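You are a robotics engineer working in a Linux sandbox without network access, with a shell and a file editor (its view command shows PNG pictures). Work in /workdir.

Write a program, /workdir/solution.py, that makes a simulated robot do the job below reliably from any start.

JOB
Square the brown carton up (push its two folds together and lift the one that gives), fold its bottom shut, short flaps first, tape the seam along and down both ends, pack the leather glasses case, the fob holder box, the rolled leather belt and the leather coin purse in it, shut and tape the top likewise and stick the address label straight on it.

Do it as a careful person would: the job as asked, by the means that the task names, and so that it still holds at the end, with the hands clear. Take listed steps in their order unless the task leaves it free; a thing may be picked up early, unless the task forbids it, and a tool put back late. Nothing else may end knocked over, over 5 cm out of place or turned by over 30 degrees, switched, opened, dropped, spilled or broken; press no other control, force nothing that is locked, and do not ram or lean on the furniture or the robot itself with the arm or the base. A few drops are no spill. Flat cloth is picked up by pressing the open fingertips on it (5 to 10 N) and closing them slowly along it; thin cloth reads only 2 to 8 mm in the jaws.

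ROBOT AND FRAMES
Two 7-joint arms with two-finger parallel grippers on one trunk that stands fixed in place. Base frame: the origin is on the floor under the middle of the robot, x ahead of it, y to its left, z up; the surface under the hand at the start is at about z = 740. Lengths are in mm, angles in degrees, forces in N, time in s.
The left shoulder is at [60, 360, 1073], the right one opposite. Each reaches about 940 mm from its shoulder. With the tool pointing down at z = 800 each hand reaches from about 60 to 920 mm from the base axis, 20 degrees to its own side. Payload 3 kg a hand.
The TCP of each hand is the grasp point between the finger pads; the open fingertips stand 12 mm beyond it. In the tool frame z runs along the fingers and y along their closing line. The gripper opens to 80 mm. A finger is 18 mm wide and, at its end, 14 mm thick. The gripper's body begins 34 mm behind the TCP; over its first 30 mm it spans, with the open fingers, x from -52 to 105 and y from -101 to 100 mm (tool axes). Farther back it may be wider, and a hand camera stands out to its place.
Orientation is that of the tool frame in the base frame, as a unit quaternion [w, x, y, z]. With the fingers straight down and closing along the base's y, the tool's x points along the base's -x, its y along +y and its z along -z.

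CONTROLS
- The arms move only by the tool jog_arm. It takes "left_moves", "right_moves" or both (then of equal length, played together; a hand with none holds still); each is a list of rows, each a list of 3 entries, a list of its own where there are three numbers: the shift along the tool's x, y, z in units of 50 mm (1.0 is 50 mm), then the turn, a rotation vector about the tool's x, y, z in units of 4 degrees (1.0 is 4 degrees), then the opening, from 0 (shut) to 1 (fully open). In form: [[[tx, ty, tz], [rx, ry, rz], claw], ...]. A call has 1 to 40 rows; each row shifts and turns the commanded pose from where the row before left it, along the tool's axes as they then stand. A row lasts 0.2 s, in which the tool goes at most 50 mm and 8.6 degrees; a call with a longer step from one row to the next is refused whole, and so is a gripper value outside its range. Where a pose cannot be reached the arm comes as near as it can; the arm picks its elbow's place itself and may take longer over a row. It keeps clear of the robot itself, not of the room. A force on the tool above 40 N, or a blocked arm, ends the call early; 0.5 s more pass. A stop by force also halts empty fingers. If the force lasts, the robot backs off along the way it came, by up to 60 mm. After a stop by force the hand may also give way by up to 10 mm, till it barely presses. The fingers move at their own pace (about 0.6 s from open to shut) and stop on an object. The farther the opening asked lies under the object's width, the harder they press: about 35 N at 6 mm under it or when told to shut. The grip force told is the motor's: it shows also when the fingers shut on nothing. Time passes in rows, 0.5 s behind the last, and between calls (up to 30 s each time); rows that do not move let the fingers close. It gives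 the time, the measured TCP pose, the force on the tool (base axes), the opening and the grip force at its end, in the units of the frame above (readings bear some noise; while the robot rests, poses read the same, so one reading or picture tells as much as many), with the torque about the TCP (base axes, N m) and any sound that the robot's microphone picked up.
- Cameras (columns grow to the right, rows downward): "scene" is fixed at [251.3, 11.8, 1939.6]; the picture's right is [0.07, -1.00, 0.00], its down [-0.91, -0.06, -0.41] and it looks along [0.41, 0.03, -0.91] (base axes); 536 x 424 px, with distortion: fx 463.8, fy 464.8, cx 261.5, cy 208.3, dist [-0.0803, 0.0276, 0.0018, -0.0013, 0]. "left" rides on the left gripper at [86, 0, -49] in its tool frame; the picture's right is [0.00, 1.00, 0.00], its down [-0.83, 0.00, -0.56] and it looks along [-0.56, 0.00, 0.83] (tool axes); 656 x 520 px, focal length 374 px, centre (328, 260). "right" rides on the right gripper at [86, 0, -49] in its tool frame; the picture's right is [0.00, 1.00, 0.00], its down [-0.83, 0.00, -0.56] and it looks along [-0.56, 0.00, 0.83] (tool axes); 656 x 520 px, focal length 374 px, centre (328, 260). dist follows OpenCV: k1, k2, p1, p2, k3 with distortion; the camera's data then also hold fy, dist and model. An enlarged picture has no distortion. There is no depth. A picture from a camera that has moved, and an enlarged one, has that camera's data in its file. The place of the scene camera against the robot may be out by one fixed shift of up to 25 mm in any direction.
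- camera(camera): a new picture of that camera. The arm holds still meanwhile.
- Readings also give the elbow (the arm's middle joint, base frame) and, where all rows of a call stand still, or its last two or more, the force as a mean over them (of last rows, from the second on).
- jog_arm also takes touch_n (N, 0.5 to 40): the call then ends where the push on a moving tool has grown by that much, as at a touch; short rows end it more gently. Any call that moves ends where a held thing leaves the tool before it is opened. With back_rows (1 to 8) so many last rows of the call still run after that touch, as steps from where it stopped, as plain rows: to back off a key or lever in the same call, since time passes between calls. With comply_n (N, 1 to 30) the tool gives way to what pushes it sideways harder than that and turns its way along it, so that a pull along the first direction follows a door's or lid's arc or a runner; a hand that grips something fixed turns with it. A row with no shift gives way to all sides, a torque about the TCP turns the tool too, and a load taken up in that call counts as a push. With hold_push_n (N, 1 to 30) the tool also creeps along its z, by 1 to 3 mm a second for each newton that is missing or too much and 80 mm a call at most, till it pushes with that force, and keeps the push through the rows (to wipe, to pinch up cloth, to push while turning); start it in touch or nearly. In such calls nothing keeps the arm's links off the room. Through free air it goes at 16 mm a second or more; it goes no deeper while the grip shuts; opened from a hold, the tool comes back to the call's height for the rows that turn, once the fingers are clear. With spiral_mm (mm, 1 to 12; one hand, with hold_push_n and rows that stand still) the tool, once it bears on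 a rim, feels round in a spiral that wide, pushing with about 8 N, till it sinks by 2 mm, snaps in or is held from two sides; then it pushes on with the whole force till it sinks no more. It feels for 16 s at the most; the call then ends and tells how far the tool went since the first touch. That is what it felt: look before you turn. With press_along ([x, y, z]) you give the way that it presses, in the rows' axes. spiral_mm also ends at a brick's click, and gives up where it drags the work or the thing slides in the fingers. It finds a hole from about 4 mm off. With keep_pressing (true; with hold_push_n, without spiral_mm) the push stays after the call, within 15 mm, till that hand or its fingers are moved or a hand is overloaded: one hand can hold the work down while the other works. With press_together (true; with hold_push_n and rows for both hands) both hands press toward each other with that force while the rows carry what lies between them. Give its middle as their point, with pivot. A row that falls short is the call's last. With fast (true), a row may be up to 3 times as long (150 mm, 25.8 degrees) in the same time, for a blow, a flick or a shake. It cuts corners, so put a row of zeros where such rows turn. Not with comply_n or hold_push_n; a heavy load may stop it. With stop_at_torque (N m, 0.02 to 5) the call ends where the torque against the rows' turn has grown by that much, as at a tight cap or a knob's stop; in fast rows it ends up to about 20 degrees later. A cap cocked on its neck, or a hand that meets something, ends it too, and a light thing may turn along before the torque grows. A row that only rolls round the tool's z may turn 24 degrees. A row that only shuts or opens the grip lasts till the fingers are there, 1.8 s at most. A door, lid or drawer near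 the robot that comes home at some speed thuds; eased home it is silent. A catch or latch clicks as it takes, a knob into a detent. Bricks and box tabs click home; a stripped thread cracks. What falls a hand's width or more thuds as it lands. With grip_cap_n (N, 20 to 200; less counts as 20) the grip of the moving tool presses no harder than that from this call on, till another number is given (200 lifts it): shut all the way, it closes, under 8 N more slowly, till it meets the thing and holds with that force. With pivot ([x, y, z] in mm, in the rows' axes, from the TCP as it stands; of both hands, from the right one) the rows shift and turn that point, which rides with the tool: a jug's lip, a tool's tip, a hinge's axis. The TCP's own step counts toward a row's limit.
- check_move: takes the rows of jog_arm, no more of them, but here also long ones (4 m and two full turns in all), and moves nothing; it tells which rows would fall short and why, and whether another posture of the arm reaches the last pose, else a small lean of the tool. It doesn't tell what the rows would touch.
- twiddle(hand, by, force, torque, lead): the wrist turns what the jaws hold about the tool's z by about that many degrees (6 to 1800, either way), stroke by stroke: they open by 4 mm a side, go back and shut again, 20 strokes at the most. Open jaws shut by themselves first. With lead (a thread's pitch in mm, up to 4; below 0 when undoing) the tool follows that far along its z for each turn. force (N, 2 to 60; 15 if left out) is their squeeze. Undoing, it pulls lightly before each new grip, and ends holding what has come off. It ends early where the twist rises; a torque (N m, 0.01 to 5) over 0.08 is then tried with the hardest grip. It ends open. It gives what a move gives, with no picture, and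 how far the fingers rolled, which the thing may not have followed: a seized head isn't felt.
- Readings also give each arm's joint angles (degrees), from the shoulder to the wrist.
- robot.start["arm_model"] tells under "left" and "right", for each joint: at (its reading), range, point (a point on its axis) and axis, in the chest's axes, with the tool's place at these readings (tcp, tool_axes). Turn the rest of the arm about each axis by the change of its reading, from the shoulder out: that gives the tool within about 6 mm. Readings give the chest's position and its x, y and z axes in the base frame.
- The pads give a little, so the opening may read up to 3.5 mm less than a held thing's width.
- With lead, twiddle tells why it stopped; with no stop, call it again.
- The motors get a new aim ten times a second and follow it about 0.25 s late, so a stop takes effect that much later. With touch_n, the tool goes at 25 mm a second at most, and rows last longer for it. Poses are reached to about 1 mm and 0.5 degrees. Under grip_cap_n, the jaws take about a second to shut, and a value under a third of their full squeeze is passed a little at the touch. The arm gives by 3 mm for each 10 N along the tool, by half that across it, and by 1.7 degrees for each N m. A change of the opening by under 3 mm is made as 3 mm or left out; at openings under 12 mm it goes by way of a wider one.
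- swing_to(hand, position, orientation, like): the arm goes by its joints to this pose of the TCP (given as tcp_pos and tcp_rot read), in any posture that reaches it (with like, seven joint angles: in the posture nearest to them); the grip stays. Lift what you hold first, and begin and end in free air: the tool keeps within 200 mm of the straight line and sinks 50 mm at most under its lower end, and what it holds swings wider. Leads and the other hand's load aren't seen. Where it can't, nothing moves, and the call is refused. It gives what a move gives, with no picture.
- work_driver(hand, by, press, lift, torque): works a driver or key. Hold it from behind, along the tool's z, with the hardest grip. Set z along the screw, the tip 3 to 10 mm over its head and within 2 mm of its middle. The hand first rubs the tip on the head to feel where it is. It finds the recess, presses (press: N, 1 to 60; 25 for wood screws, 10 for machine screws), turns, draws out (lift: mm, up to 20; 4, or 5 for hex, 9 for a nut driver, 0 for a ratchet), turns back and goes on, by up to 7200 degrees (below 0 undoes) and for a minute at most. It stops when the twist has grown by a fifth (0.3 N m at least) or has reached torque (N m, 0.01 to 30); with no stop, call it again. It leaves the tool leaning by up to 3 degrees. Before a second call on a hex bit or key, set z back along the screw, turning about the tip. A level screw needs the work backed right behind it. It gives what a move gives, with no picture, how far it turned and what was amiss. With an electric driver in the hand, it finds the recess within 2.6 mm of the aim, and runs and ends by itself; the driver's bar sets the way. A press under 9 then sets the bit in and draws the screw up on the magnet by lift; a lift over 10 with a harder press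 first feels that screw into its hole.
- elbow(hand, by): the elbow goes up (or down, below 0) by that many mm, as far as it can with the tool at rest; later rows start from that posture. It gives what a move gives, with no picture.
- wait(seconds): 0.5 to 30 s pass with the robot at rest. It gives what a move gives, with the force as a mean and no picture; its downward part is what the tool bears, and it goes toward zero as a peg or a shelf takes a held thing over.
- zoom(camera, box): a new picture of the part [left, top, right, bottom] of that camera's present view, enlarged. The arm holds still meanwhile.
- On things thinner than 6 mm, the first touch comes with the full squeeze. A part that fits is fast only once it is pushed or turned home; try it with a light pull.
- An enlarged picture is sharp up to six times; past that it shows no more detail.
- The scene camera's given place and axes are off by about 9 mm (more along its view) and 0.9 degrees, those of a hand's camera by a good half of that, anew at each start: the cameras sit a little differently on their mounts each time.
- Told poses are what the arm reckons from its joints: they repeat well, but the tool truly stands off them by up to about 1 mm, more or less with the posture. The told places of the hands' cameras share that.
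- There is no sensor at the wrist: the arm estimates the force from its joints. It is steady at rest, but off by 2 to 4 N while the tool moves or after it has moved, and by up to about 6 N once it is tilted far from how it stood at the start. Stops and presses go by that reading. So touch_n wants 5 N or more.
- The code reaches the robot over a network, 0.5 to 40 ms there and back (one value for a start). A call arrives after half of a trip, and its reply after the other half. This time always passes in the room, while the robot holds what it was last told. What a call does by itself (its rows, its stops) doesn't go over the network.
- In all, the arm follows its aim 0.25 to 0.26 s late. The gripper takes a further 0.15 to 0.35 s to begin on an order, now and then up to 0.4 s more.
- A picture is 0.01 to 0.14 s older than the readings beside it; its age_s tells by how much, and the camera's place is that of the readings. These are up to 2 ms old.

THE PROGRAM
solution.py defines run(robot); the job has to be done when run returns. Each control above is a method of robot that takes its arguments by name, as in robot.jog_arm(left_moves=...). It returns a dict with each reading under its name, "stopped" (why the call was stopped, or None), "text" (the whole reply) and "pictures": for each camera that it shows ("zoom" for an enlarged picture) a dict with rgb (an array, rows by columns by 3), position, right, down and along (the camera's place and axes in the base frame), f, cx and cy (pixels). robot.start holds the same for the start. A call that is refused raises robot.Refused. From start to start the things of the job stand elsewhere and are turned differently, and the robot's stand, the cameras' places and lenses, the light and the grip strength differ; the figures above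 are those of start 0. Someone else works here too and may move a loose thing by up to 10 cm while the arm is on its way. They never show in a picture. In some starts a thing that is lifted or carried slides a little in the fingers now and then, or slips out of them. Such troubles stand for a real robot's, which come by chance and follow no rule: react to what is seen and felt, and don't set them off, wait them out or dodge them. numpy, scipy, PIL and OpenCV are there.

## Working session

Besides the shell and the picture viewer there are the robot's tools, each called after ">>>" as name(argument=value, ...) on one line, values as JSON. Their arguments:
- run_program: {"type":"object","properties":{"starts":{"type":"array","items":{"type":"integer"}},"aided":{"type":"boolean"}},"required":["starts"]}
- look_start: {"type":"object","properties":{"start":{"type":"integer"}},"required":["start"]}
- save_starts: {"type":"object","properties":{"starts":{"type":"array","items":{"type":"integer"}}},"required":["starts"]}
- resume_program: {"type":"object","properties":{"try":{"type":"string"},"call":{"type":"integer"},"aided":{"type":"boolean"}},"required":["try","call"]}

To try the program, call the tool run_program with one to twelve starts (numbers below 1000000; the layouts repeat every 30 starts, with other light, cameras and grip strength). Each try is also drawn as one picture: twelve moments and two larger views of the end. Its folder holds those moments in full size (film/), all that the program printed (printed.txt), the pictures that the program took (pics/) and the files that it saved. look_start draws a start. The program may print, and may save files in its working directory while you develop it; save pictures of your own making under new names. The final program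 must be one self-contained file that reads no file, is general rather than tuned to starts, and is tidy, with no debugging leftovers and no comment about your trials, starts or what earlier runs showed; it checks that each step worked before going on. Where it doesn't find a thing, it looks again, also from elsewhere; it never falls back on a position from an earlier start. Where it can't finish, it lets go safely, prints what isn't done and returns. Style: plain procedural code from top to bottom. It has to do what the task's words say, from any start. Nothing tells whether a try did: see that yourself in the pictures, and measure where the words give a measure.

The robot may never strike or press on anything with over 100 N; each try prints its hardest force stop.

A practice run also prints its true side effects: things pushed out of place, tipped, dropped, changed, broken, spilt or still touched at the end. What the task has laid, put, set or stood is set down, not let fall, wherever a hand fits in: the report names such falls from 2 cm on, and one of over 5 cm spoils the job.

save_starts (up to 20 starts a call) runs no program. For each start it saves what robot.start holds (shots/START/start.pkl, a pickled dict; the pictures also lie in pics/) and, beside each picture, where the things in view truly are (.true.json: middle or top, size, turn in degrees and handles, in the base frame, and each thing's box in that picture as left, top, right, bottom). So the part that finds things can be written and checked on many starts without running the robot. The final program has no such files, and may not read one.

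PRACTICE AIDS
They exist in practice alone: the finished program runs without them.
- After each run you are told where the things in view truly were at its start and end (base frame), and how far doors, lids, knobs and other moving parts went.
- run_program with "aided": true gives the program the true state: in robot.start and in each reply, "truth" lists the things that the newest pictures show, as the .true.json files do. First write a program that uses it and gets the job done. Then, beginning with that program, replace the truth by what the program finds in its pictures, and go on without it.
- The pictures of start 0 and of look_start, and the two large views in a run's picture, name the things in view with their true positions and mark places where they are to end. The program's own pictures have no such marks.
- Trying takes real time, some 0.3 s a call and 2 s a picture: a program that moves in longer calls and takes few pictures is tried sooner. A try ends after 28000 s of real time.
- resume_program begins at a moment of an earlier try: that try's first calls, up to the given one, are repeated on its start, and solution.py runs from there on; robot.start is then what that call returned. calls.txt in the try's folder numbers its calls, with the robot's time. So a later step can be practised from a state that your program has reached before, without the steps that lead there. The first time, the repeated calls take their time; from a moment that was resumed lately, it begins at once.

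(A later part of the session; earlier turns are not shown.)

```bash
cd /workdir && cat src/6a_flaps.py src/6b_tape.py
```

```text
# ---------------------------------------------------------------- moving the shut carton

SQUEEZE = -7                # the fingertips' gap to the walls when they hold the carton


def clamping(at, height, gap, roll, lean=14):
    """Poses of both hands with their open fingertips at the carton's long walls."""
    middle, seam, left = carton_axes(at)
    moment = {}
    for hand, side in SIDE.items():
        rotation = turn(seam, side * lean) @ turn(left, roll) @ tool(-side * left, side * seam)
        point = middle + height * Z + side * (WIDE / 2 + CARD + gap + 9 * sin(lean)) * left
        moment[hand] = (*by_tip(point, rotation), 1)
    return moment


def shift_carton(goal):
    """Take the carton between both hands to a goal (x, y, yaw); the hands stay beside it."""
    start, height, roll = CARTON.at[:3], CARTON.level + 29, 180 * (CARTON.level == UPRIGHT)
    ready(LEFT)
    ready(RIGHT)
    swing(LEFT, clamping(start, 960, 60, roll)[LEFT], [-3, 55, 15, 80, 52, 75, roll - 130])
    swing(RIGHT, clamping(start, 960, 60, roll)[RIGHT], [1, 36, 19, 115, 105, 43, roll - 150])
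    move(**clamping(start, height, 15, roll))
    move(**in_step(clamping(at, height + lift, gap, roll) for at, lift, gap in
                   ((start, 0, SQUEEZE), (start, 8, SQUEEZE), (goal, 8, SQUEEZE), (goal, 0, SQUEEZE), (goal, 0, 6))),
         step=6, sweep=2)


def turn_over():
    """Roll the carton upright between both hands, and spread its long top flaps."""
    if CARTON.level == BOTTOM_UP:
        start, low = vec(WORKPLACE[0], -3, 0), BOTTOM_UP - 20
        shift_carton(start)
        move(**clamping(start, low, 6, 0), step=15)
        move(**clamping(start, low, SQUEEZE, 0), step=4, rest=1)
        if (lag(LEFT) - lag(RIGHT))[1] < 4:
            raise Failed('the carton was not between the hands')
        move(**in_step([clamping(start, low + 40, SQUEEZE, 0), clamping(start, 925, SQUEEZE, 0, 0)]), step=15, sweep=4)
        move(**in_step(clamping(start, 925, SQUEEZE, roll, 0) for roll in (60, 120, 180)), sweep=6)
        CARTON.level, CARTON.at = UPRIGHT, vec(*WORKPLACE, 90, 0, 0, 0, 0)
        move(**in_step([clamping(WORKPLACE, 880, SQUEEZE, 180, 0), clamping(WORKPLACE, UPRIGHT + 50, SQUEEZE, 180)]),
             step=12, sweep=4)
        move(**clamping(WORKPLACE, UPRIGHT + 19, SQUEEZE, 180), step=5, rest=1)
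        move(**clamping(WORKPLACE, UPRIGHT + 19, 12, 180), step=6)
        move(**clamping(WORKPLACE, 980, 40, 180))
        find_standing()
    if long_flaps().max() > -45:
        set_square()
        spread_flaps(-122)
    if long_flaps().max() > -45:
        raise Failed('the top flaps did not stay spread')


# ---------------------------------------------------------------- folding the flaps
# At a flap, a fingertip's place is (inward, up) from the flap's hinge.

def at_long_flaps(inward, up, lean):
    """Poses of both hands' shut fingertips, each at the long flap on its side."""
    middle, seam, left = carton_axes()
    moment = {}
    for hand, side in SIDE.items():
        point = middle + side * (WIDE / 2 - inward) * left - 20 * seam + (CARTON.level + LONG_HINGE + up) * Z
        moment[hand] = (*by_tip(point, tool(-Z * cos(lean) - side * left * sin(lean), side * seam)), 0)
    return moment


def spread_flaps(most):
    """Bend both long flaps outward to an angle."""
    def tips(fold):
        radius = np.interp(-fold, [0, 90, 125], [55, 48, 42])
        return at_long_flaps(radius * sin(fold) + 9 * cos(fold), radius * cos(fold) - 4 * sin(fold), 20)

    inside = 22 + FLAP * sin(np.clip(long_flaps().max(), 0, 12))
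    withdraw()
    move(**at_long_flaps(inside, 110, 20))
    move(**at_long_flaps(inside, 55, 20), step=12)
    move(**in_step(map(tips, np.linspace(0, most, 6))), step=6)
    move(**in_step([tips(most / 2), at_long_flaps(-15, 130, 20)]), step=15)
    CARTON.at[[4, 6]] = most / 2
    find_standing()


def raise_flaps(most):
    """Bend both spread flaps inward to an angle."""
    def tips(fold):
        return at_long_flaps(54 * sin(fold) - 11 * cos(fold), 54 * cos(fold) + 8 * sin(fold), 30)

    withdraw()
    move(**in_step([at_long_flaps(-92, 100, 30), at_long_flaps(-90, 12, 30)]), step=25)
    move(**in_step(map(tips, np.linspace(-70, most, 6))), step=6)
    move(**in_step([tips(-20), at_long_flaps(-55, 60, 30), at_long_flaps(-55, 130, 30)]), step=12)
    CARTON.at[[4, 6]] = -8
    find_standing()


def stand_flaps():
    """Make both long flaps rest about upright, where the short ones pass between them."""
    most = 19
    for _ in range(6):
        if long_flaps().max() > (8 if CARTON.level == BOTTOM_UP else 0):
            spread_flaps(-55)
            most -= 6
        elif long_flaps().min() < -15:
            raise_flaps(most)
            most += max(0, -1.3 * (7 + long_flaps().max()))
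        else:
            return
    raise Failed('the long flaps did not stay upright')


def on_short_flaps(along, up, aside=27):
    """Pose of the left hand with an open finger over each short flap."""
    middle, seam, left = carton_axes()
    point = middle + aside * left + along * seam + (CARTON.level + SHORT_HINGE + up) * Z
    return (*by_tip(point, turn(seam, -14) @ tool(-Z, seam)), 1)


def fold_short_flaps():
    """Each hand bends one short flap beyond level with one finger; then the left hand takes over both."""
    middle, seam, left = carton_axes()
    depth = {LEFT: 10, RIGHT: 1} if CARTON.level == UPRIGHT else {LEFT: 14, RIGHT: 14}     # contents are in the way

    def fingers(inward, up, lean=0, sink=0, aside=0):
        moment = {}
        for hand, end, roll in (LEFT, -1, -15), (RIGHT, 1, 20):
            point = middle + end * (LONG / 2 - inward) * seam + aside * left
            point[2] = CARTON.level + SHORT_HINGE + up + 9 * sin(abs(roll)) - sink * depth[hand]
            rotation = turn(seam, roll) @ turn(left, -lean * (end > 0)) @ tool(-Z, -end * seam)
            moment[hand] = (*by_tip(point, rotation, y=47), 1)
        return moment

    withdraw()
    move(**fingers(-28, 105, 15))
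    move(**fingers(-28, 42, 15), step=25)
    move(**in_step([fingers(-9, 42, 12), fingers(10, 36, 8), fingers(24, 20, 3), fingers(30, 1), fingers(31, -2, sink=1)]),
         step=6, rest=1)
    move(fingers(30, -3)[LEFT], [fingers(22, 32)[RIGHT], fingers(22, 32, aside=-30)[RIGHT]], step=10)
    go(RIGHT, fingers(28, -4, aside=-30)[RIGHT], step=5)
    go(LEFT, fingers(24, 30)[LEFT], step=10)
    go(LEFT, [fingers(15, 75, aside=15)[LEFT], on_short_flaps(-16, 75), on_short_flaps(-16, 48)], step=25)
    go(LEFT, [on_short_flaps(-8, 32), on_short_flaps(-2, 14), on_short_flaps(0, -2 - depth[RIGHT] * 0.7)], step=5, rest=1)
    go(RIGHT, [fingers(22, 30, aside=-30)[RIGHT], fingers(0, 105, 10, aside=-30)[RIGHT]], step=20)


def on_long_flap(hand, fold, press=3):
    """Pose of a hand that bears on the edge of its long flap, so that the push also holds the carton to the table."""
    middle, seam, left = carton_axes()
    side = SIDE[hand]
    point = middle + side * (WIDE / 2 + CARD / 2 * cos(fold) - FLAP * sin(fold)) * left + (18 - 24 * side) * seam
    point[2] = CARTON.level + LONG_HINGE + FLAP * cos(fold) + np.interp(fold, [0, 60, 90], [0, CARD, CARD + 5])
    rotation = tool(-Z * cos(28) - side * left * sin(28), side * seam)
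    return (*by_tip(point + press * rotation[:, 2], rotation, x=-2), 0)


def start_long_flap(hand, fold):
    go(hand, [on_long_flap(hand, fold, -50), on_long_flap(hand, fold, -12)], step=25)
    go(hand, [on_long_flap(hand, now) for now in np.linspace(fold, 41, 6)], step=4)


def crease_long_flap(hand):
    """Press a half-shut flap down, and keep it so till its crease takes."""
    go(hand, [on_long_flap(hand, fold) for fold in (50, 60, 70, 80, 90)] + [on_long_flap(hand, 90, 8)], step=4)
    if lag(hand)[2] > 11:
        raise Failed('a long flap did not go down')
    command('wait', seconds=30)


def leave_long_flap(hand):
    go(hand, [on_long_flap(hand, fold, -4) for fold in (75, 60, 45, 30)] + [on_long_flap(hand, 15, -45)], step=10)


def shut_end():
    """Fold the short flaps, then the right and the left long one; a hand holds each till the next lies over it."""
    if long_flaps()[0] < 20:
        if CARTON.level == UPRIGHT:
            find_standing()
        stand_flaps()
        set_square()
        fold_short_flaps()
        start_long_flap(RIGHT, long_flaps()[0])
        go(LEFT, [on_short_flaps(0, 18, 30), on_short_flaps(0, 45, 46), on_short_flaps(0, 100, 54)], step=20)
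    else:
        start_long_flap(RIGHT, long_flaps()[0])
    go(LEFT, on_long_flap(LEFT, min(0, long_flaps()[1]), -60), step=20)
    crease_long_flap(RIGHT)
    start_long_flap(LEFT, min(41, long_flaps()[1]))
    leave_long_flap(RIGHT)
    crease_long_flap(LEFT)
    leave_long_flap(LEFT)
    find_standing(*CARTON.at[:4], 45, 88, 45, 88)
    if long_flaps().min() < 25:
        raise Failed('the long flaps did not stay folded')


# ---------------------------------------------------------------- taping

GUN_GRIP = vec(-38, -18, 0), tool(vec(sin(25), 0, -cos(25)), -Y)    # the hand's pose in the gun's frame
GUN_POSTURE = [10, 10, 1, 115, 0, 50, -170]


def on_gun(at, back=0):
    """The hand's pose on the gun where it lies, or so far back along the fingers."""
    rotation = turn(Z, at[2])
    place = vec(at[0], at[1], GUN_LEVEL) + rotation @ (GUN_GRIP[0] - back * GUN_GRIP[1][:, 2])
    return place, rotation @ GUN_GRIP[1]


def with_roller(point, seam, lean):
    """The hand's pose that has the gun's roller at a point, its handle leaning toward the robot."""
    ahead, side = -Z * cos(lean) + seam * sin(lean), Z * sin(lean) + seam * cos(lean)
    axes = np.column_stack([ahead, side, np.cross(ahead, side)])
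    return point + axes @ (GUN_GRIP[0] - ROLLER), axes @ GUN_GRIP[1]


def held_hub():
    """The pixels of the held gun's red hub in the hand's camera; they change if the gun slides."""
    picture, (place, rotation) = take(RIGHT), pose(RIGHT)
    hub = cover(picture, [(GUN.shape[0] - GUN_GRIP[0]) @ GUN_GRIP[1] @ rotation.T + place])
    red, green, blue = cv2.GaussianBlur(picture.rgb, (0, 0), 2).transpose(2, 0, 1).astype(int)
    return (red - green > 3 * abs(green - blue)) & (cv2.dilate(hub, np.ones((101, 101))) > 0)


def gun_slid(hub):
    return (held_hub() != hub).sum() > 7000


def find_gun():
    place, rotation = on_gun(vec(*GUN.at[:2], 0), 260)
    withdraw()
    ready(LEFT)
    swing(RIGHT, (place, rotation), GUN_POSTURE)
    for aside in vec(0, 0, 0), vec(-40, 90, 60), vec(60, -60, 60):
        go(RIGHT, (place + aside, rotation, 0.7), rest=1)
        if see(GUN, [take(RIGHT)], around(GUN.at, 220)):
            return
    raise Failed('the tape gun was not found')


def pick_gun():
    """Follow the gun while the hand comes down, and lift it by its handle. Gives its hub's pixels."""
    for back in 130, 80, 80, 80:
        aimed = GUN.at
        go(RIGHT, on_gun(aimed, back), rest=1)
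        if not see(GUN, [take(RIGHT)], around(aimed, 120)):
            raise Failed('the tape gun was lost from sight')
        if back == 80 and (abs(GUN.at - aimed) < 4).all():
            break
    go(RIGHT, on_gun(GUN.at, 45), step=25)
    if not go(RIGHT, on_gun(GUN.at), step=6, touch_n=15):
        raise Failed('the hand met something on its way to the tape gun')
    close_on(RIGHT, GUN)
    hub = held_hub()
    go(RIGHT, [shifted(RIGHT, 25 * Z), shifted(RIGHT, 60 * Z - 25 * X)], step=10)
    go(RIGHT, shifted(RIGHT, 170 * Z), step=20)
    return hub


def put_gun_back():
    """Lay the gun down where it was first taken from; fetch it there if it has slipped out elsewhere."""
    if not holds(RIGHT):
        find_gun()
        if (abs(GUN.at - GUN.home) > (20, 20, 12)).any():
            pick_gun()
    else:
        swing(RIGHT, with_roller(vec(600, -270, 980), X, 0), [0, 7, 0, 108, 65, 88, -117])
    if holds(RIGHT):
        place, rotation = on_gun(GUN.home)
        go(RIGHT, [(place + 220 * Z - 25 * X, rotation), (place + 70 * Z - 25 * X, rotation)], step=30)
        go(RIGHT, (place + 45 * Z, rotation), step=12)
        go(RIGHT, (place - 10 * Z, rotation), step=4, touch_n=10)
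        grip(RIGHT, 0.6)
        go(RIGHT, on_gun(GUN.home, 120), step=25)
        GUN.at = GUN.home
    bot.held[RIGHT] = None


def lay_tape(hub):
    """Roll tape up the far wall, along the seam and down the near wall, and cut it there.

    The left hand holds the flaps down, first across the seam ahead of the roller and then beside it."""
    middle, seam, left = carton_axes()
    top, wall = CARTON.level + LID, LONG / 2 + CARD
    rest, handle = np.clip(long_flaps().min() - 3, 15, 75), opening(RIGHT)

    def roller(along, up, lean=0):
        return with_roller(middle + along * seam + (top + up) * Z, seam, lean)

    def across(up, claw, aside=0):
        point = middle - 70 * seam + aside * left + (top + up) * Z
        return (*by_tip(point, turn(left, -12) @ tool(-Z, left), x=9), claw)

    def edge(fold):
        return WIDE / 2 + CARD * cos(fold) - FLAP * sin(fold)

    def closing(fold):
        """The fingers follow the flaps' edges inward as they press them down."""
        half = np.clip(edge(fold) - max(edge(rest) - 40, -5), 8, 40)
        return across((FLAP - max(0, half - edge(fold)) / sin(fold)) * cos(fold) + 2 * sin(fold) - 3, half / 40)

    def beside(up, aside=0):
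        point = middle - 10 * seam + (62 + aside) * left + (top + up) * Z
        return (*by_tip(point, tool(-Z * cos(33) - left * sin(33), seam), x=9), 1)

    go(RIGHT, with_roller(vec(740, -190, top + 30), seam, 10))
    go(LEFT, [across(120, 1), across(FLAP * cos(rest) + 12, 1)])
    go(LEFT, [closing(fold) for fold in np.linspace(rest, 85, 12)] + [across(-9, 0.2)], step=4, rest=1)
    if not 1 < lag(LEFT)[2] < 14:
        raise Failed('the flaps were not felt shut')
    go(RIGHT, [roller(wall + 25, 20, 10), roller(wall + 20, -46)], rest=1)
    if gun_slid(hub):
        raise Failed('the tape gun slid in the fingers')
    for gap in 0, -4, -8:
        if hears('rip', RIGHT, roller(wall + gap, -46), step=3, rest=2):
            break
    else:
        raise Failed('the tape did not catch on the far wall')
    go(RIGHT, [roller(wall + along, up) for along, up in
               ((gap, -12), (3, 3), (0, 14), (-7, 11), (-12, 8), (-45, 8))], step=4)
    go(LEFT, [across(40, 0.2), across(70, 1, 200), beside(60, 120), beside(20)], step=30)
    go(LEFT, beside(-9), step=6, rest=1)
    go(RIGHT, [roller(-20, 8, 25), roller(-96, 8, 40)], step=6, sweep=3)
    go(RIGHT, [roller(-wall - gap, up, lean) for gap, up, lean in
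               ((10, 8, 43), (24, 4, 46), (20, -6, 50), (8, -7, 53), (-2, -9, 53), (-5, -16, 53))],
       step=3, sweep=1.5, rest=1)
    sag = 5 + 6 * max(0, opening(RIGHT) - handle)       # the gun yields by prying the fingers open
    go(RIGHT, roller(-wall + 5, sag - 46, 53), step=3, rest=1)
    cutting = (3, -38, 48), (7, -41, 40), (45, -44, 40), (80, -44, 25), (120, -44, 5)
    if not hears('snap', RIGHT, [roller(-wall - gap, up, lean) for gap, up, lean in cutting], step=8, sweep=2.5):
        raise Failed('the tape was not cut')
    go(RIGHT, roller(-wall - 90, 40, 5), step=25)
    go(LEFT, [beside(40), beside(120, 200)], step=30)


def taped(depth):
    """Look whether tape covers the seam, and each end wall down to a depth."""
    middle, seam, left = carton_axes()
    top, end = middle + (CARTON.level + LID) * Z, (LONG / 2 + CARD) * seam

    def contrast(picture, spot):
        red, blue, _ = tints(picture)
        strip = np.float32(project(picture, spot + np.outer([-15, -10, 10, 15, -46, -38, 38, 46], left)))
        orange = cv2.remap(red - blue, strip[None], None, cv2.INTER_LINEAR)[0]
        return np.median(orange[:4]) - np.median(orange[4:])

    withdraw()
    swing(RIGHT, (vec(680, -240, 1050), down(180)), GUN_POSTURE)
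    go(RIGHT, look_pose(top + end - 30 * Z, 180, 230), rest=1)
    far = take(RIGHT)
    go(RIGHT, (vec(660, -260, CLEAR), down(180)))
    ready(LEFT)
    go(LEFT, look_pose(top - end - 10 * Z, 0, 270, 15), rest=1)
    near = take(LEFT)
    found = [max(contrast(far, top + along * seam), contrast(near, top + along * seam)) for along in range(-90, 91, 20)]
    found += [contrast(picture, top + side * end - spot * Z)
              for picture, side in ((far, 1), (near, -1)) for spot in (14, 32, depth)]
    return min(found) > 0.2


def tape_end():
    """Tape the upper end shut, and once more where the tape falls short."""
    for depth in 52, 52, 52, 32, 32:
        if long_flaps().min() > 80 and taped(depth):
            return
        if not (abs(CARTON.at[:3] - WORKPLACE) < (20, 20, 7)).all():
            shift_carton(WORKPLACE)
            find_standing(*WORKPLACE, *CARTON.at[3:])
        find_gun()
        lay_tape(pick_gun())
        put_gun_back()
        find_standing(*CARTON.at[:4], 90, 90, 90, 90)
    raise Failed('the tape did not go on')
```

```bash
cd /workdir && cat src/7_pack.py src/8_label.py src/9_job.py; cat src/hook.py; cat dev/x4.py dev/mk.sh
```

```text
# ---------------------------------------------------------------- packing

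GRIP_DEPTH = 14             # how far the fingertips reach down an item's sides
FLOOR = TABLE + 2 * CARD    # inside the carton
CARRY = 945                 # the TCP's height at which a held item clears the spread flaps


def over_item(item, height):
    """The hand's pose with its fingertips at a height over an item's top, closing across its width."""
    yaw = -45 if item.period < 180 else wrap(item.at[2] + 70, 180) - 70
    return by_tip(vec(*item.at[:2], item.level + item.height + height), down(yaw))


def cross_over(goal):
    """Take the left hand between board and carton at carrying height, turning it the way that its wrist allows."""
    (x, y, z), rotation = bot.aim[LEFT]
    yaws = [wrap(bearing(-axes[:, 0]) + 80) - 80 for axes in (rotation, goal[1])]
    between = (vec(x, y, z) + goal[0]) / 2
    go(LEFT, [(vec(x, y, max(z, CARRY - 60)), rotation),
              (vec(min(between[0], 760), max(y, between[1]) - 30, max(between[2], CARRY)), down(np.mean(yaws))), goal],
       step=30, rest=1)


def see_item(item, region):
    """Take a picture, and place an item on the board or beside it. Tells whether it was seen."""
    picture = take(LEFT)
    for _ in range(2):
        if not see(item, [picture], region, standing(UPRIGHT, *CARTON.at)):
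            return False
        on_board = abs((item.at - BOARD.at) @ turn(Z, BOARD.at[2]))[:2] < (145, 100)
        level, item.level = item.level, BOARD_TOP if on_board.all() else TABLE
        if level == item.level:
            break
    return True


def pick_item(item):
    """Find an item, follow it while the hand comes down, and lift it."""
    item.level = BOARD_TOP
    for target, yaw in (BOARD.at[:2], 0), ((700, 200), -30), ((740, 450), 20), (BOARD.at[:2], -90):
        cross_over((*look_pose(vec(*target, BOARD_TOP), yaw, 350), 1))
        if see_item(item, around(target, 220)):
            break
    else:
        raise Failed(f'the {item.name} was not found')
    for height in 90, 20, 20, 20:
        aimed = item.at
        go(LEFT, over_item(item, height), rest=1)
        if not see_item(item, around(aimed, 110)):
            raise Failed(f'the {item.name} was lost from sight')
        if height == 20 and np.linalg.norm((item.at - aimed)[:2]) < 4:
            break
    if not go(LEFT, over_item(item, -GRIP_DEPTH), step=6, touch_n=10):
        raise Failed(f'the hand met something on its way to the {item.name}')
    close_on(LEFT, item, grip_cap_n=22)
    go(LEFT, shifted(LEFT, 50 * Z), step=10, rest=1)


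def release_item(item):
    grip(LEFT, (item.width + 9) / 80, grip_cap_n=200)
    bot.held[LEFT] = None
    back_off(LEFT, (CARRY - bot.aim[LEFT][0][2]) * Z)


def put_item_back(item):
    """Set the held item down where it was taken from."""
    cross_over(over_item(item, 40))
    go(LEFT, over_item(item, -GRIP_DEPTH - 4), step=5, touch_n=8)
    release_item(item)


def packed(item, below):
    """Look down from over the carton whether an item lies in it, on a layer so thick or on its floor."""
    (x, y), picture = CARTON.at[:2], take(LEFT)
    for layer in below, 0:
        item.level = FLOOR + layer
        if see(item, [picture], (x - 80, x + 80, y - 50, y + 50)):
            return True
    return False


def pack(item, along, below):
    """Put an item into the carton, so far along the seam and on a layer so thick, as far down as the hand fits."""
    middle, seam, _ = carton_axes()
    lowest = max(FLOOR + below + item.height - GRIP_DEPTH + TIP, 805)

    def at(height):
        """The hand's camera has room only toward the carton's middle."""
        return middle + along * seam + height * Z, down(CARTON.at[2] - 180 * (along < 0))

    ready(RIGHT)
    ready(LEFT)
    if item.home is not None:       # it has been taken before, and may have slipped out over the carton
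        cross_over(at(CARRY + 50))
        if packed(item, below):
            return
    pick_item(item)
    cross_over(at(CARRY))
    go(LEFT, at(lowest), step=5, touch_n=15)
    if pose(LEFT)[0][2] > lowest + 18:
        raise Failed(f'the {item.name} met something on its way down')
    release_item(item)
    if not packed(item, below):
        raise Failed(f'the {item.name} was not seen in the carton')


# ---------------------------------------------------------------- labelling

FEEDER_PLACES = 600, 950, -580, -280
LABEL_ASIDE = 28            # from the seam to the label's middle


def on_label(at, back=0):
    """The hand's pose on the label's free tab, its pads in a plane through the peel bar."""
    along = heading(at[2])
    rotation = tool(along - Z, along + Z)
    return by_tip(vec(*at[:2], LABEL_TOP + 10) - 33 * along - (6 + back) * rotation[:, 2], rotation)


def peel_label():
    """Pinch the label's tab and draw the label off its feeder."""
    ready(LEFT)
    ready(RIGHT)
    for yaw in 0, -35, 35:
        go(RIGHT, look_pose(vec(770, -420, LABEL_TOP), yaw, 300), rest=1)
        if see(LABEL, [take(RIGHT)], FEEDER_PLACES):
            break
    else:
        raise Failed('the label was not found')
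    swing(RIGHT, on_label(LABEL.at, 180), [50, 60, -60, 110, 125, 35, -5])      # the elbow away from the wall
    for back in 110, 45, 45, 45:
        aimed = LABEL.at
        go(RIGHT, (*on_label(aimed, back), 0.7), step=25, rest=1)
        if not see(LABEL, [take(RIGHT)], FEEDER_PLACES):
            raise Failed('the label was lost from sight')
        if back == 45 and (abs(LABEL.at - aimed) < 2.5).all():
            break
    if not go(RIGHT, on_label(LABEL.at), step=5, touch_n=8):
        raise Failed('the hand touched the feeder')
    with suppress(Failed):          # the label is still stuck fast, and may jolt the closing fingers
        grip(RIGHT, 0, grip_cap_n=20)
    close_on(RIGHT, LABEL, grip_cap_n=200)
    go(RIGHT, on_label(LABEL.at, 60), step=4)
    go(RIGHT, on_label(LABEL.at, 180), step=15, rest=1)
    if see(LABEL, [take(RIGHT)], around(LABEL.at, 30)):
        bot.held[RIGHT] = None
        raise Failed('the label stayed on its feeder')


def stick_label():
    """Lay the label down from its far end, hold it while the fingers leave it, and press it on all over."""
    middle, seam, left = carton_axes()
    spot = middle + LABEL_ASIDE * left + (UPRIGHT + LID) * Z

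    def laying(along, up, claw=0):
        return spot + (along + 6) * seam + up * Z, tool(seam - Z, seam + Z), claw

    def pressing(along, up, aside=0):
        rotation = turn(left, 15) @ tool(-Z, -left)
        return (*by_tip(spot + along * seam + aside * left + up * Z, rotation, x=9), 0.35)

    swing(RIGHT, laying(-30, 210), [10, 14, 22, 116, -72, 28, -175])
    go(RIGHT, laying(-10, 120), step=20, rest=2)
    go(RIGHT, [laying(along, up) for along, up in ((-10, 97), (-15, 87), (-30, 72), (-42, 52), (-50, 30))],
       step=4, rest=1)
    swing(LEFT, pressing(45, 200, 200), GUN_POSTURE)
    go(LEFT, [pressing(70, 60, 80), pressing(52, 14)], step=25)
    go(LEFT, pressing(48, -7), step=5, rest=1)
    grip(RIGHT, 0.3)
    bot.held[RIGHT] = None
    go(RIGHT, [laying(-70, 30, 0.3), laying(-90, 40, 0.3), laying(-110, 60, 0.3)], step=4)
    go(RIGHT, [shifted(RIGHT, 20 * Z - 90 * left), shifted(RIGHT, 120 * Z - 260 * left)])
    for along in 23, 0, -23, -46:
        go(LEFT, [pressing(along + 23, 12), pressing(along, 20), pressing(along, -6)], step=8, rest=1)
    go(LEFT, pressing(-46, 60), step=20)
    find_standing()
    if not labelled():
        raise Failed('the label does not lie straight on the carton')


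def labelled():
    """Look whether the label lies on the carton's top, along the seam."""
    ready(LEFT)
    LABEL.level = UPRIGHT + LID
    for yaw in 0, -50:
        go(LEFT, look_pose(vec(*CARTON.at[:2], LABEL.level), yaw, 260, -10), rest=1)
        if see(LABEL, [take(LEFT)], around(CARTON.at, 70)):
            return abs(LABEL.at[2] - CARTON.at[2]) < 4
    return False


# ---------------------------------------------------------------- the job

TRIES = 5
STEPS = [
    ('look over the table', survey),
    ('open the carton and stand it on end', erect_carton),
    ('square the carton up', square_carton),
    ('fold the bottom shut', shut_end),
    ('tape the bottom', tape_end),
    ('turn the carton over', turn_over),
    ('pack the glasses case', pack, CASE, -7, 0),
    ('pack the fob holder box', pack, FOB_BOX, -45, CASE.height),
    ('pack the belt', pack, BELT, 38, CASE.height),
    ('pack the coin purse', pack, PURSE, 42, CASE.height + BELT.height),
    ('fold the top shut', shut_end),
    ('tape the top', tape_end),
    ('peel the label', peel_label),
    ('stick the label on', stick_label),
]


def clear_hands():
    """After a mishap, draw the hands back and lay down the item or the gun that they took."""
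    retreat()
    if holds(LEFT):
        put_item_back(bot.held[LEFT])
    if bot.held[RIGHT] is GUN:
        put_gun_back()


def persist(name, step, *arguments):
    """Do a step; after a mishap, clear the hands, see how the carton stands and do it again. Tells whether it is done."""
    for attempt in range(TRIES):
        try:
            if attempt:
                clear_hands()
                if CARTON.at is not None:
                    find_standing()
            step(*arguments)
            return True
        except Failed as trouble:
            print(f'While trying to {name}: {trouble}')
    return False


def run(robot):
    bot.robot, bot.reading = robot, robot.start
    for hand in SIDE:
        bot.aim[hand], bot.claw[hand], bot.held[hand], bot.fix[hand] = pose(hand), 1, None, np.zeros(6)
    undone = list(STEPS)
    while undone and persist(*undone[0]):
        undone.pop(0)
    with suppress(Failed):
        clear_hands()
        withdraw()
    print('Not done: ' + '; '.join(name for name, *_ in undone) if undone else 'The carton is packed, taped and labelled.')


# ================================================================ development hooks (never in the final build)
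import pickle, os, time, sys
from PIL import Image
np.set_printoptions(precision=1, suppress=True, linewidth=170)
D = SimpleNamespace(n=0, truth={}, fresh={}, seen=[], log=None, verbose=False, t0=0)
def log(*a):
    print(*a, file=D.log); D.log.flush()
def note(r):
    if r.get('truth') is not None and r.get('pictures'):
        D.seen = []
        for t in r['truth']:
            n = t['name'].replace('brown carton ', ''); D.truth[n] = D.fresh[n] = t; D.seen.append(n)
_command, _move, _take, _swing = command, move, take, swing
def command(name, **kw):
    D.n += 1
    try: r = _command(name, **kw)
    except Failed as e:
        log('  !', D.n, caller(), str(e)[:200]); raise
    note(r)
    odd = [l[:170] for l in r['text'].split('\n') if 'heard' in l or 'reach' in l or 'stopped' in l]
    odd = [l.replace('the force on the tool changed by as much as was asked', 'touch') for l in odd if l.replace('rip', '').strip('heard: ,') or D.verbose]
    if r.get('right_elbow') is not None and r['right_elbow'][1] < -455: log('  ! elbow', D.n, r['right_elbow'])
    if odd and name != 'check_move': log('  !', D.n, odd)
    return r
def caller():
    f = sys._getframe(2)
    while f.f_code.co_name in ('go', 'hears', 'grip', 'move', 'ready', 'close_on', 'back_off', 'take', 'swing', 'split') or f.f_code.co_name.startswith('<'): f = f.f_back
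    return '%s:%d' % (f.f_code.co_name, f.f_lineno)
def margin(h):
    q = np.array(bot.reading[h + '_joint angles']); lo = np.array([-164, -99, -164, 6, -164, -33, -209]); hi = np.array([164, 99, 164, 174, 164, 179, 119])
    return np.minimum(q - lo, hi - q).min()
def hands(left, right): return {h: p if isinstance(p, list) else [p] for h, p in ((LEFT, left), (RIGHT, right)) if p is not None}
def move(left=None, right=None, **pace):
    who = caller(); paths = hands(left, right)
    try: done = _move(left, right, **pace)
    except Failed:
        log('  FAIL', who, *[np.round(bot.reading[h + '_joint angles']).astype(int) for h in paths], *[pose(h)[0] for h in paths], 'F', *[force(h) for h in paths]); raise
    for h in paths:
        e = pose(h)[0] - bot.aim[h][0]; m = margin(h)
        if D.verbose or np.linalg.norm(e) > 2.5 or m < 4 or not done:
            log('%d %s %s (%.0f %.0f %.0f) e(%.0f %.0f %.0f) F(%.0f %.0f %.0f) o%.0f' % (D.n, who, h[0], *pose(h)[0], *e, *force(h), opening(h)), np.round(bot.reading[h + '_joint angles']).astype(int) if m < 8 else '')
    return done
def take(camera):
    p = _take(camera)
    pickle.dump(dict(pic=vars(p), who=caller(), truth={n: D.truth[n] for n in D.seen}, fix=bot.fix, reading={k: v for k, v in bot.reading.items() if k not in ('pictures', 'truth', 'arm_model')}), open('p_%03d.pkl' % D.n, 'wb'))
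    return p
def joints(): log('  q', *[np.round(bot.reading[h + '_joint angles']).astype(int) for h in SIDE])
def state(tag=''):
    o = []
    for n in D.seen:
        t = D.truth[n]
        if 'now' in t and abs(t['now']) > 1.5 and (n not in ('left wall', 'right wall') or 'back wall' not in D.seen): o.append('%s=%d' % (''.join(w[0] for w in n.split()), t['now']))
        elif n == 'brown carton': o.append('@%d,%d,%d y%s t%s' % (*t['centre'], t.get('yaw'), t.get('tilt')))
    log('  ##', D.n, tag, ' '.join(sorted(o)))
def peek(name, c=(680, 0, 800), rad=260):
    if not hasattr(D, 'scene'): D.scene = (bot.robot.start.get('pictures') or {}).get('scene') or command('camera', camera='scene')['pictures']['scene']
    q = D.scene; d = vec(*c) - q['position']; u = vec(q['cx'], q['cy']) + q['f'] * vec(d @ q['right'], d @ q['down']) / (d @ q['along']); k = min(211, rad * q['f'] / np.linalg.norm(d)) * vec(1.26, 1)
    u = np.clip(u, k, vec(536, 424) - k); r = command('zoom', camera='scene', box=[int(e) for e in (*(u - k), *(u + k))])
    Image.fromarray(np.uint8(next(iter(r['pictures'].values()))['rgb'])).save('s_%s.png' % name); state(name)
def snap(h, name): Image.fromarray(take(h).rgb).save('s_%s.png' % name)
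def keep():
    for f in 'state.pkl', 'state_%03d.pkl' % D.n: pickle.dump(dict(fix=bot.fix, green=bot.green, at={t.name: t.at for t in THINGS}, home=GUN.home, carton=vars(CARTON)), open(f, 'wb'))
def restore(run, n=None):
    import glob
    d = pickle.load(open(glob.glob('/workdir/runs/' + (run if isinstance(run, str) else '%03d_*' % run))[0] + ('/state_%03d.pkl' % n if n else '/state.pkl'), 'rb')); bot.fix, bot.green = d['fix'], d['green']
    for t in THINGS: t.at = d['at'][t.name]
    GUN.home = d.get('home'); vars(CARTON).update(d.get('carton', {}))
THINGS = BOARD, GUN, LABEL, CASE, FOB_BOX, BELT, PURSE
TN = {'order board': 'order board', 'tape gun': 'red tape gun', 'address label': 'address label', 'glasses case': 'leather glasses case', 'fob holder box': 'fob holder box', 'belt': 'rolled leather belt', 'coin purse': 'leather coin purse'}
_locate, _find_lying, _find_standing, _agreement = locate, find_lying, find_standing, agreement
def agreement(*a):
    D.q = _agreement(*a); D.qs.append(D.q); return D.q
D.qs = []
def locate(item, *a, **k):
    at, q = _locate(item, *a, **k); t = D.truth.get(TN[item.name])
    log('  see', D.n, item.name, at, 'q%.1f' % q, *(['err', vec(*(at[:2] - t['centre'][:2]), wrap(at[2] - t['yaw'] - (90 if item in (BOARD, LABEL) else 0), item.period) * (item is not BELT))] if t else []))
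    return at, q
def find_lying():
    D.qs = []; v = _find_lying(); t = D.truth.get('brown carton'); keep()
    log('  see', D.n, 'lying', v, 'q%.1f' % max(D.qs))
    return v
def find_standing(*a):
    D.fresh = {}; _find_standing(*a); v = CARTON.at; t = D.fresh; keep(); o = []
    for a, b in (('brown carton', 'back wall'), ('left wall', 'right wall')):
        if a in t and b in t: o = ['err', v[:2] - (vec(*t[a]['centre']) + t[b]['centre'])[:2] / 2]
    if 'brown carton' in t: o += ['yaw %.1f' % wrap(v[2] - t['brown carton']['yaw'], 180)]
    if 'back wall' in t: o += ['ang %.0f' % (180 - t['back wall']['now'])]
    log('  see', D.n, 'standing', np.round(v).astype(int), 'q%.1f' % D.q, *o, *['%s=%d' % (''.join(w[0] for w in n.split()[:2]), t[n]['now']) for n in sorted(t) if 'flap' in n and abs(t[n]['now']) > 2])
_print = print
def print(*a, **k):
    _print(*a, **k)
    if not k and D.log:
        log('RETRY' if a[0].startswith('While') else 'END', D.n, a[0][:150])
        if a[0].startswith('While') and D.truth: peek('retry%d' % D.n, rad=400)
_held_hub, _taped, _persist, _run = held_hub, taped, persist, run
def held_hub():
    h = _held_hub()
    if sys._getframe(1).f_code.co_name == 'gun_slid': log('  slip', D.n, (h != D.hub).sum())
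    D.hub = h; return h
def taped(depth):
    def prof(frame, event, arg):
        if event == 'return' and frame.f_code is _taped.__code__: D.found = frame.f_locals.get('found', [0])
    sys.setprofile(prof)
    try: ok = _taped(depth)
    finally: sys.setprofile(None)
    log('  taped', D.n, ok, np.round(100 * vec(*D.found)).astype(int))
    import glob
    middle, seam, left = carton_axes(); tag = 'T' if CARTON.level == UPRIGHT else 'B'
    for f, e, name in zip(sorted(glob.glob('p_*.pkl'))[-2:], (1, -1), ('far', 'near')):
        rectify(SimpleNamespace(**pickle.load(open(f, 'rb'))['pic']), middle + (CARTON.level + LID) * Z + e * 103.5 * seam, e * left, -Z, name + tag, k=2)
    return ok
def persist(name, *a):
    ok = _persist(name, *a); keep(); log('STAGE', D.n, name, ok); return ok
def dev_begin(robot):
    D.log = open('log.txt', 'w'); D.t0 = time.time()
    bot.robot, bot.reading = robot, robot.start; note(robot.start)
    for h in SIDE:
        bot.aim[h] = pose(h); bot.claw[h] = 0 if robot.start[h + '_gripper_force'] > 5 else min(1, opening(h) / 80); bot.held[h] = None
    bot.fix = {c: np.zeros(6) for c in SIDE}
def steps(first, last=99):
    for st in STEPS[first:last]:
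        if not persist(*st): return False
    return True
def run(robot):
    dev_begin(robot)
    try: main()
    except Failed as e:
        log('FAILED', e); peek('fail', rad=400)
    log('real s %.0f robot s %.0f calls %d' % (time.time() - D.t0, bot.reading['t'], D.n))
_move1 = move
def stepwise(on=True):
    """split every move into one call per waypoint, with a log line and truth for each"""
    global move
    def split(left=None, right=None, **pace):
        paths = hands(left, right)
        for k in range(max(map(len, paths.values()))):
            if not _move1(**{h: p[min(k, len(p) - 1)] for h, p in paths.items()}, **pace): return False
            if on == 2: command('camera', camera='scene'); state()
        return True
    move = split if on else _move1; D.verbose = bool(on)
def dry(fn, *a, **k):
    """run a step without moving: collect its waypoints and give them to check_move"""
    global move, take, swing
    saved = move, take, swing, dict(bot.aim), dict(bot.claw); seq = {h: [] for h in SIDE}; who = []
    def rec(left=None, right=None, **pace):
        paths = hands(left, right); n = max(map(len, paths.values()))
        for i in sorted({*range(0, n, max(1, n // 3)), n - 1}):
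            for h in SIDE:
                if h in paths: bot.aim[h] = paths[h][min(i, len(paths[h]) - 1)][:2]
                seq[h].append(bot.aim[h])
            who.append(caller())
    move = rec; take = lambda h: None; swing = lambda h, g, j: rec(**{h: g})
    try: fn(*a, **k)
    finally: move, take, swing, bot.aim, bot.claw = saved
    rows, _ = plan_rows({h: s[:40] for h, s in seq.items()}, 1e4, 1e4)
    r = command('check_move', **{h + '_moves': rows[h] for h in SIDE})
    return r['text'], who
from scipy.optimize import nnls
def gjk(a, b):
    if np.linalg.norm(a.mean(0) - b.mean(0)) > 330: return 200.
    d = (a[:, None] - b[None]).reshape(-1, 3); w, _ = nnls(np.vstack([d.T, 3e3 * np.ones(len(d))]), vec(0, 0, 0, 3e3), maxiter=2000)
    return np.linalg.norm(w @ d / w.sum())
def fine_hand(p, R, claw):
    o = {'slab': np.vstack([block(38, 200, -36, -34), block(52, 204, -85, -60), block(62, 120, -104, -100)]), 'box': block(24, 30, -82, -46, -41), 'cam': block(30, 26, -81, -47, 90), 'arm': block(60, 26, -100, -80, 55), 'wrist': drum(46, -260, -104)[::1]}
    for s in 1, -1: o['f%d' % s] = np.vstack([block(18, 14, 10, 12, 0, s * (claw * 40 + 7)), block(21, 26, -34, -20, 0, s * (claw * 40 + 13))])
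    return {k: v @ R.T + p for k, v in o.items()}
def clearance(L, R_):
    a, b = fine_hand(*L), fine_hand(*R_)
    if getattr(D, 'gun', 0):
        for k, v in dict(roll=drum(56, -29, 29, *HUB[:2]), handle=HANDLE, head=block(120, 50, -29, 29, 95, -40)).items(): b[k] = (v - GUN_GRIP[0]) @ GUN_GRIP[1] @ R_[1].T + R_[0]
    return min((gjk(u, v), i, j) for i, u in a.items() for j, v in b.items())
def offline(fn, *a, **k):
    """run a step on paper: least hand-to-hand clearance of each move"""
    global move, take, swing
    saved = move, take, swing, dict(bot.aim), dict(bot.claw)
    def rec(left=None, right=None, **pace):
        paths = hands(left, right); best = (999,)
        for i in range(max(map(len, paths.values()))):
            old = dict(bot.aim)
            for h in paths:
                g = paths[h][min(i, len(paths[h]) - 1)]; bot.aim[h] = g[:2]; bot.claw[h] = g[2] if len(g) > 2 else bot.claw[h]
            for f in (.25, .5, .75, 1):
                st = [(old[h][0] + f * (bot.aim[h][0] - old[h][0]), old[h][1] @ turn(turn_between(old[h][1], bot.aim[h][1]), f), bot.claw[h]) for h in SIDE]
                best = min(best, (*clearance(*st), i + f))
        if best[0] < 40: print('%s gap %.0f L.%s R.%s at %.2f' % (caller(), *best))
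        return True
    move = rec; take = lambda h: None; swing = lambda h, g, j: rec(**{h: g})
    try: fn(*a, **k)
    finally: move, take, swing, bot.aim, bot.claw = saved
def rectify(p, origin, u, v, name, size=(160, 130), k=3):
    g = origin + np.stack(np.meshgrid(np.arange(-size[0] / 2, size[0] / 2, 1 / k), np.arange(-15, size[1] - 15, 1 / k)), -1) @ np.array([u, v])
    im = cv2.remap(p.rgb, np.float32(project(p, g)), None, cv2.INTER_CUBIC)
    for d in range(0, size[1] - 15, 10): cv2.line(im, (0, (d + 15) * k), (30 if d % 50 else 70, (d + 15) * k), (0, 255, 255), 1)
    Image.fromarray(im).save('s_%s.png' % name)
def main():
    _run(bot.robot); peek('4end',rad=150)
#!/bin/bash
# dev build: src parts + hook + experiment -> solution.py
cd /workdir; cat src/[0-9]*.py src/hook.py "$@" > solution.py; python3 -m py_compile solution.py
```

```bash
cd /workdir && dev/mk.sh dev/x4.py && tail -3 solution.py && cat dev/show.py && df -h . | tail -1 && du -sh runs && nproc
```

```text
    Image.fromarray(im).save('s_%s.png' % name)
def main():
    _run(bot.robot); peek('4end',rad=150)
#!/usr/bin/env python3
"""show.py [-r run[_startN]] [-t lines] [-c cols] [-s scale] [-g regex] names... : logs + montage of the last run (all its starts)"""
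import sys,glob,os,argparse,re
sys.path.insert(0,'/workdir/tmp'); from mont import mont
a=argparse.ArgumentParser(); a.add_argument('-r'); a.add_argument('-g'); a.add_argument('-c',type=int,default=3); a.add_argument('-s',type=float,default=.7); a.add_argument('-q',action='store_true'); a.add_argument('-t',type=int,default=60); a.add_argument('n',nargs='*'); a=a.parse_args()
r=a.r or max(os.path.basename(p)[:3] for p in glob.glob('/workdir/runs/[0-9]*'))
ds=sorted(glob.glob('/workdir/runs/'+(r if '_' in r else r+'_*'))); fs=[]
for d in ds:
    print('==',os.path.basename(d))
    if not a.q and os.path.exists(d+'/log.txt'):
        L=[re.sub(r' \(the readings.*|; the commanded pose.*','',re.sub(r'(?<=\S) +',' ',l.rstrip()))[:200] for l in open(d+'/log.txt') if not a.g or re.search(a.g,l)]
        print('\n'.join(L[-a.t:]))
    fs+=[f for n in a.n or ['*'] for f in sorted(glob.glob(d+'/s_'+n+'.png'))]
if fs: mont(fs,'/workdir/tmp/m.png',a.c,a.s,labels=[f.split('/')[-2][4:]+' '+os.path.basename(f)[2:-4] for f in fs])
/dev/vda        252G  4.7G   77G   6% /
3.2G	runs
2
```

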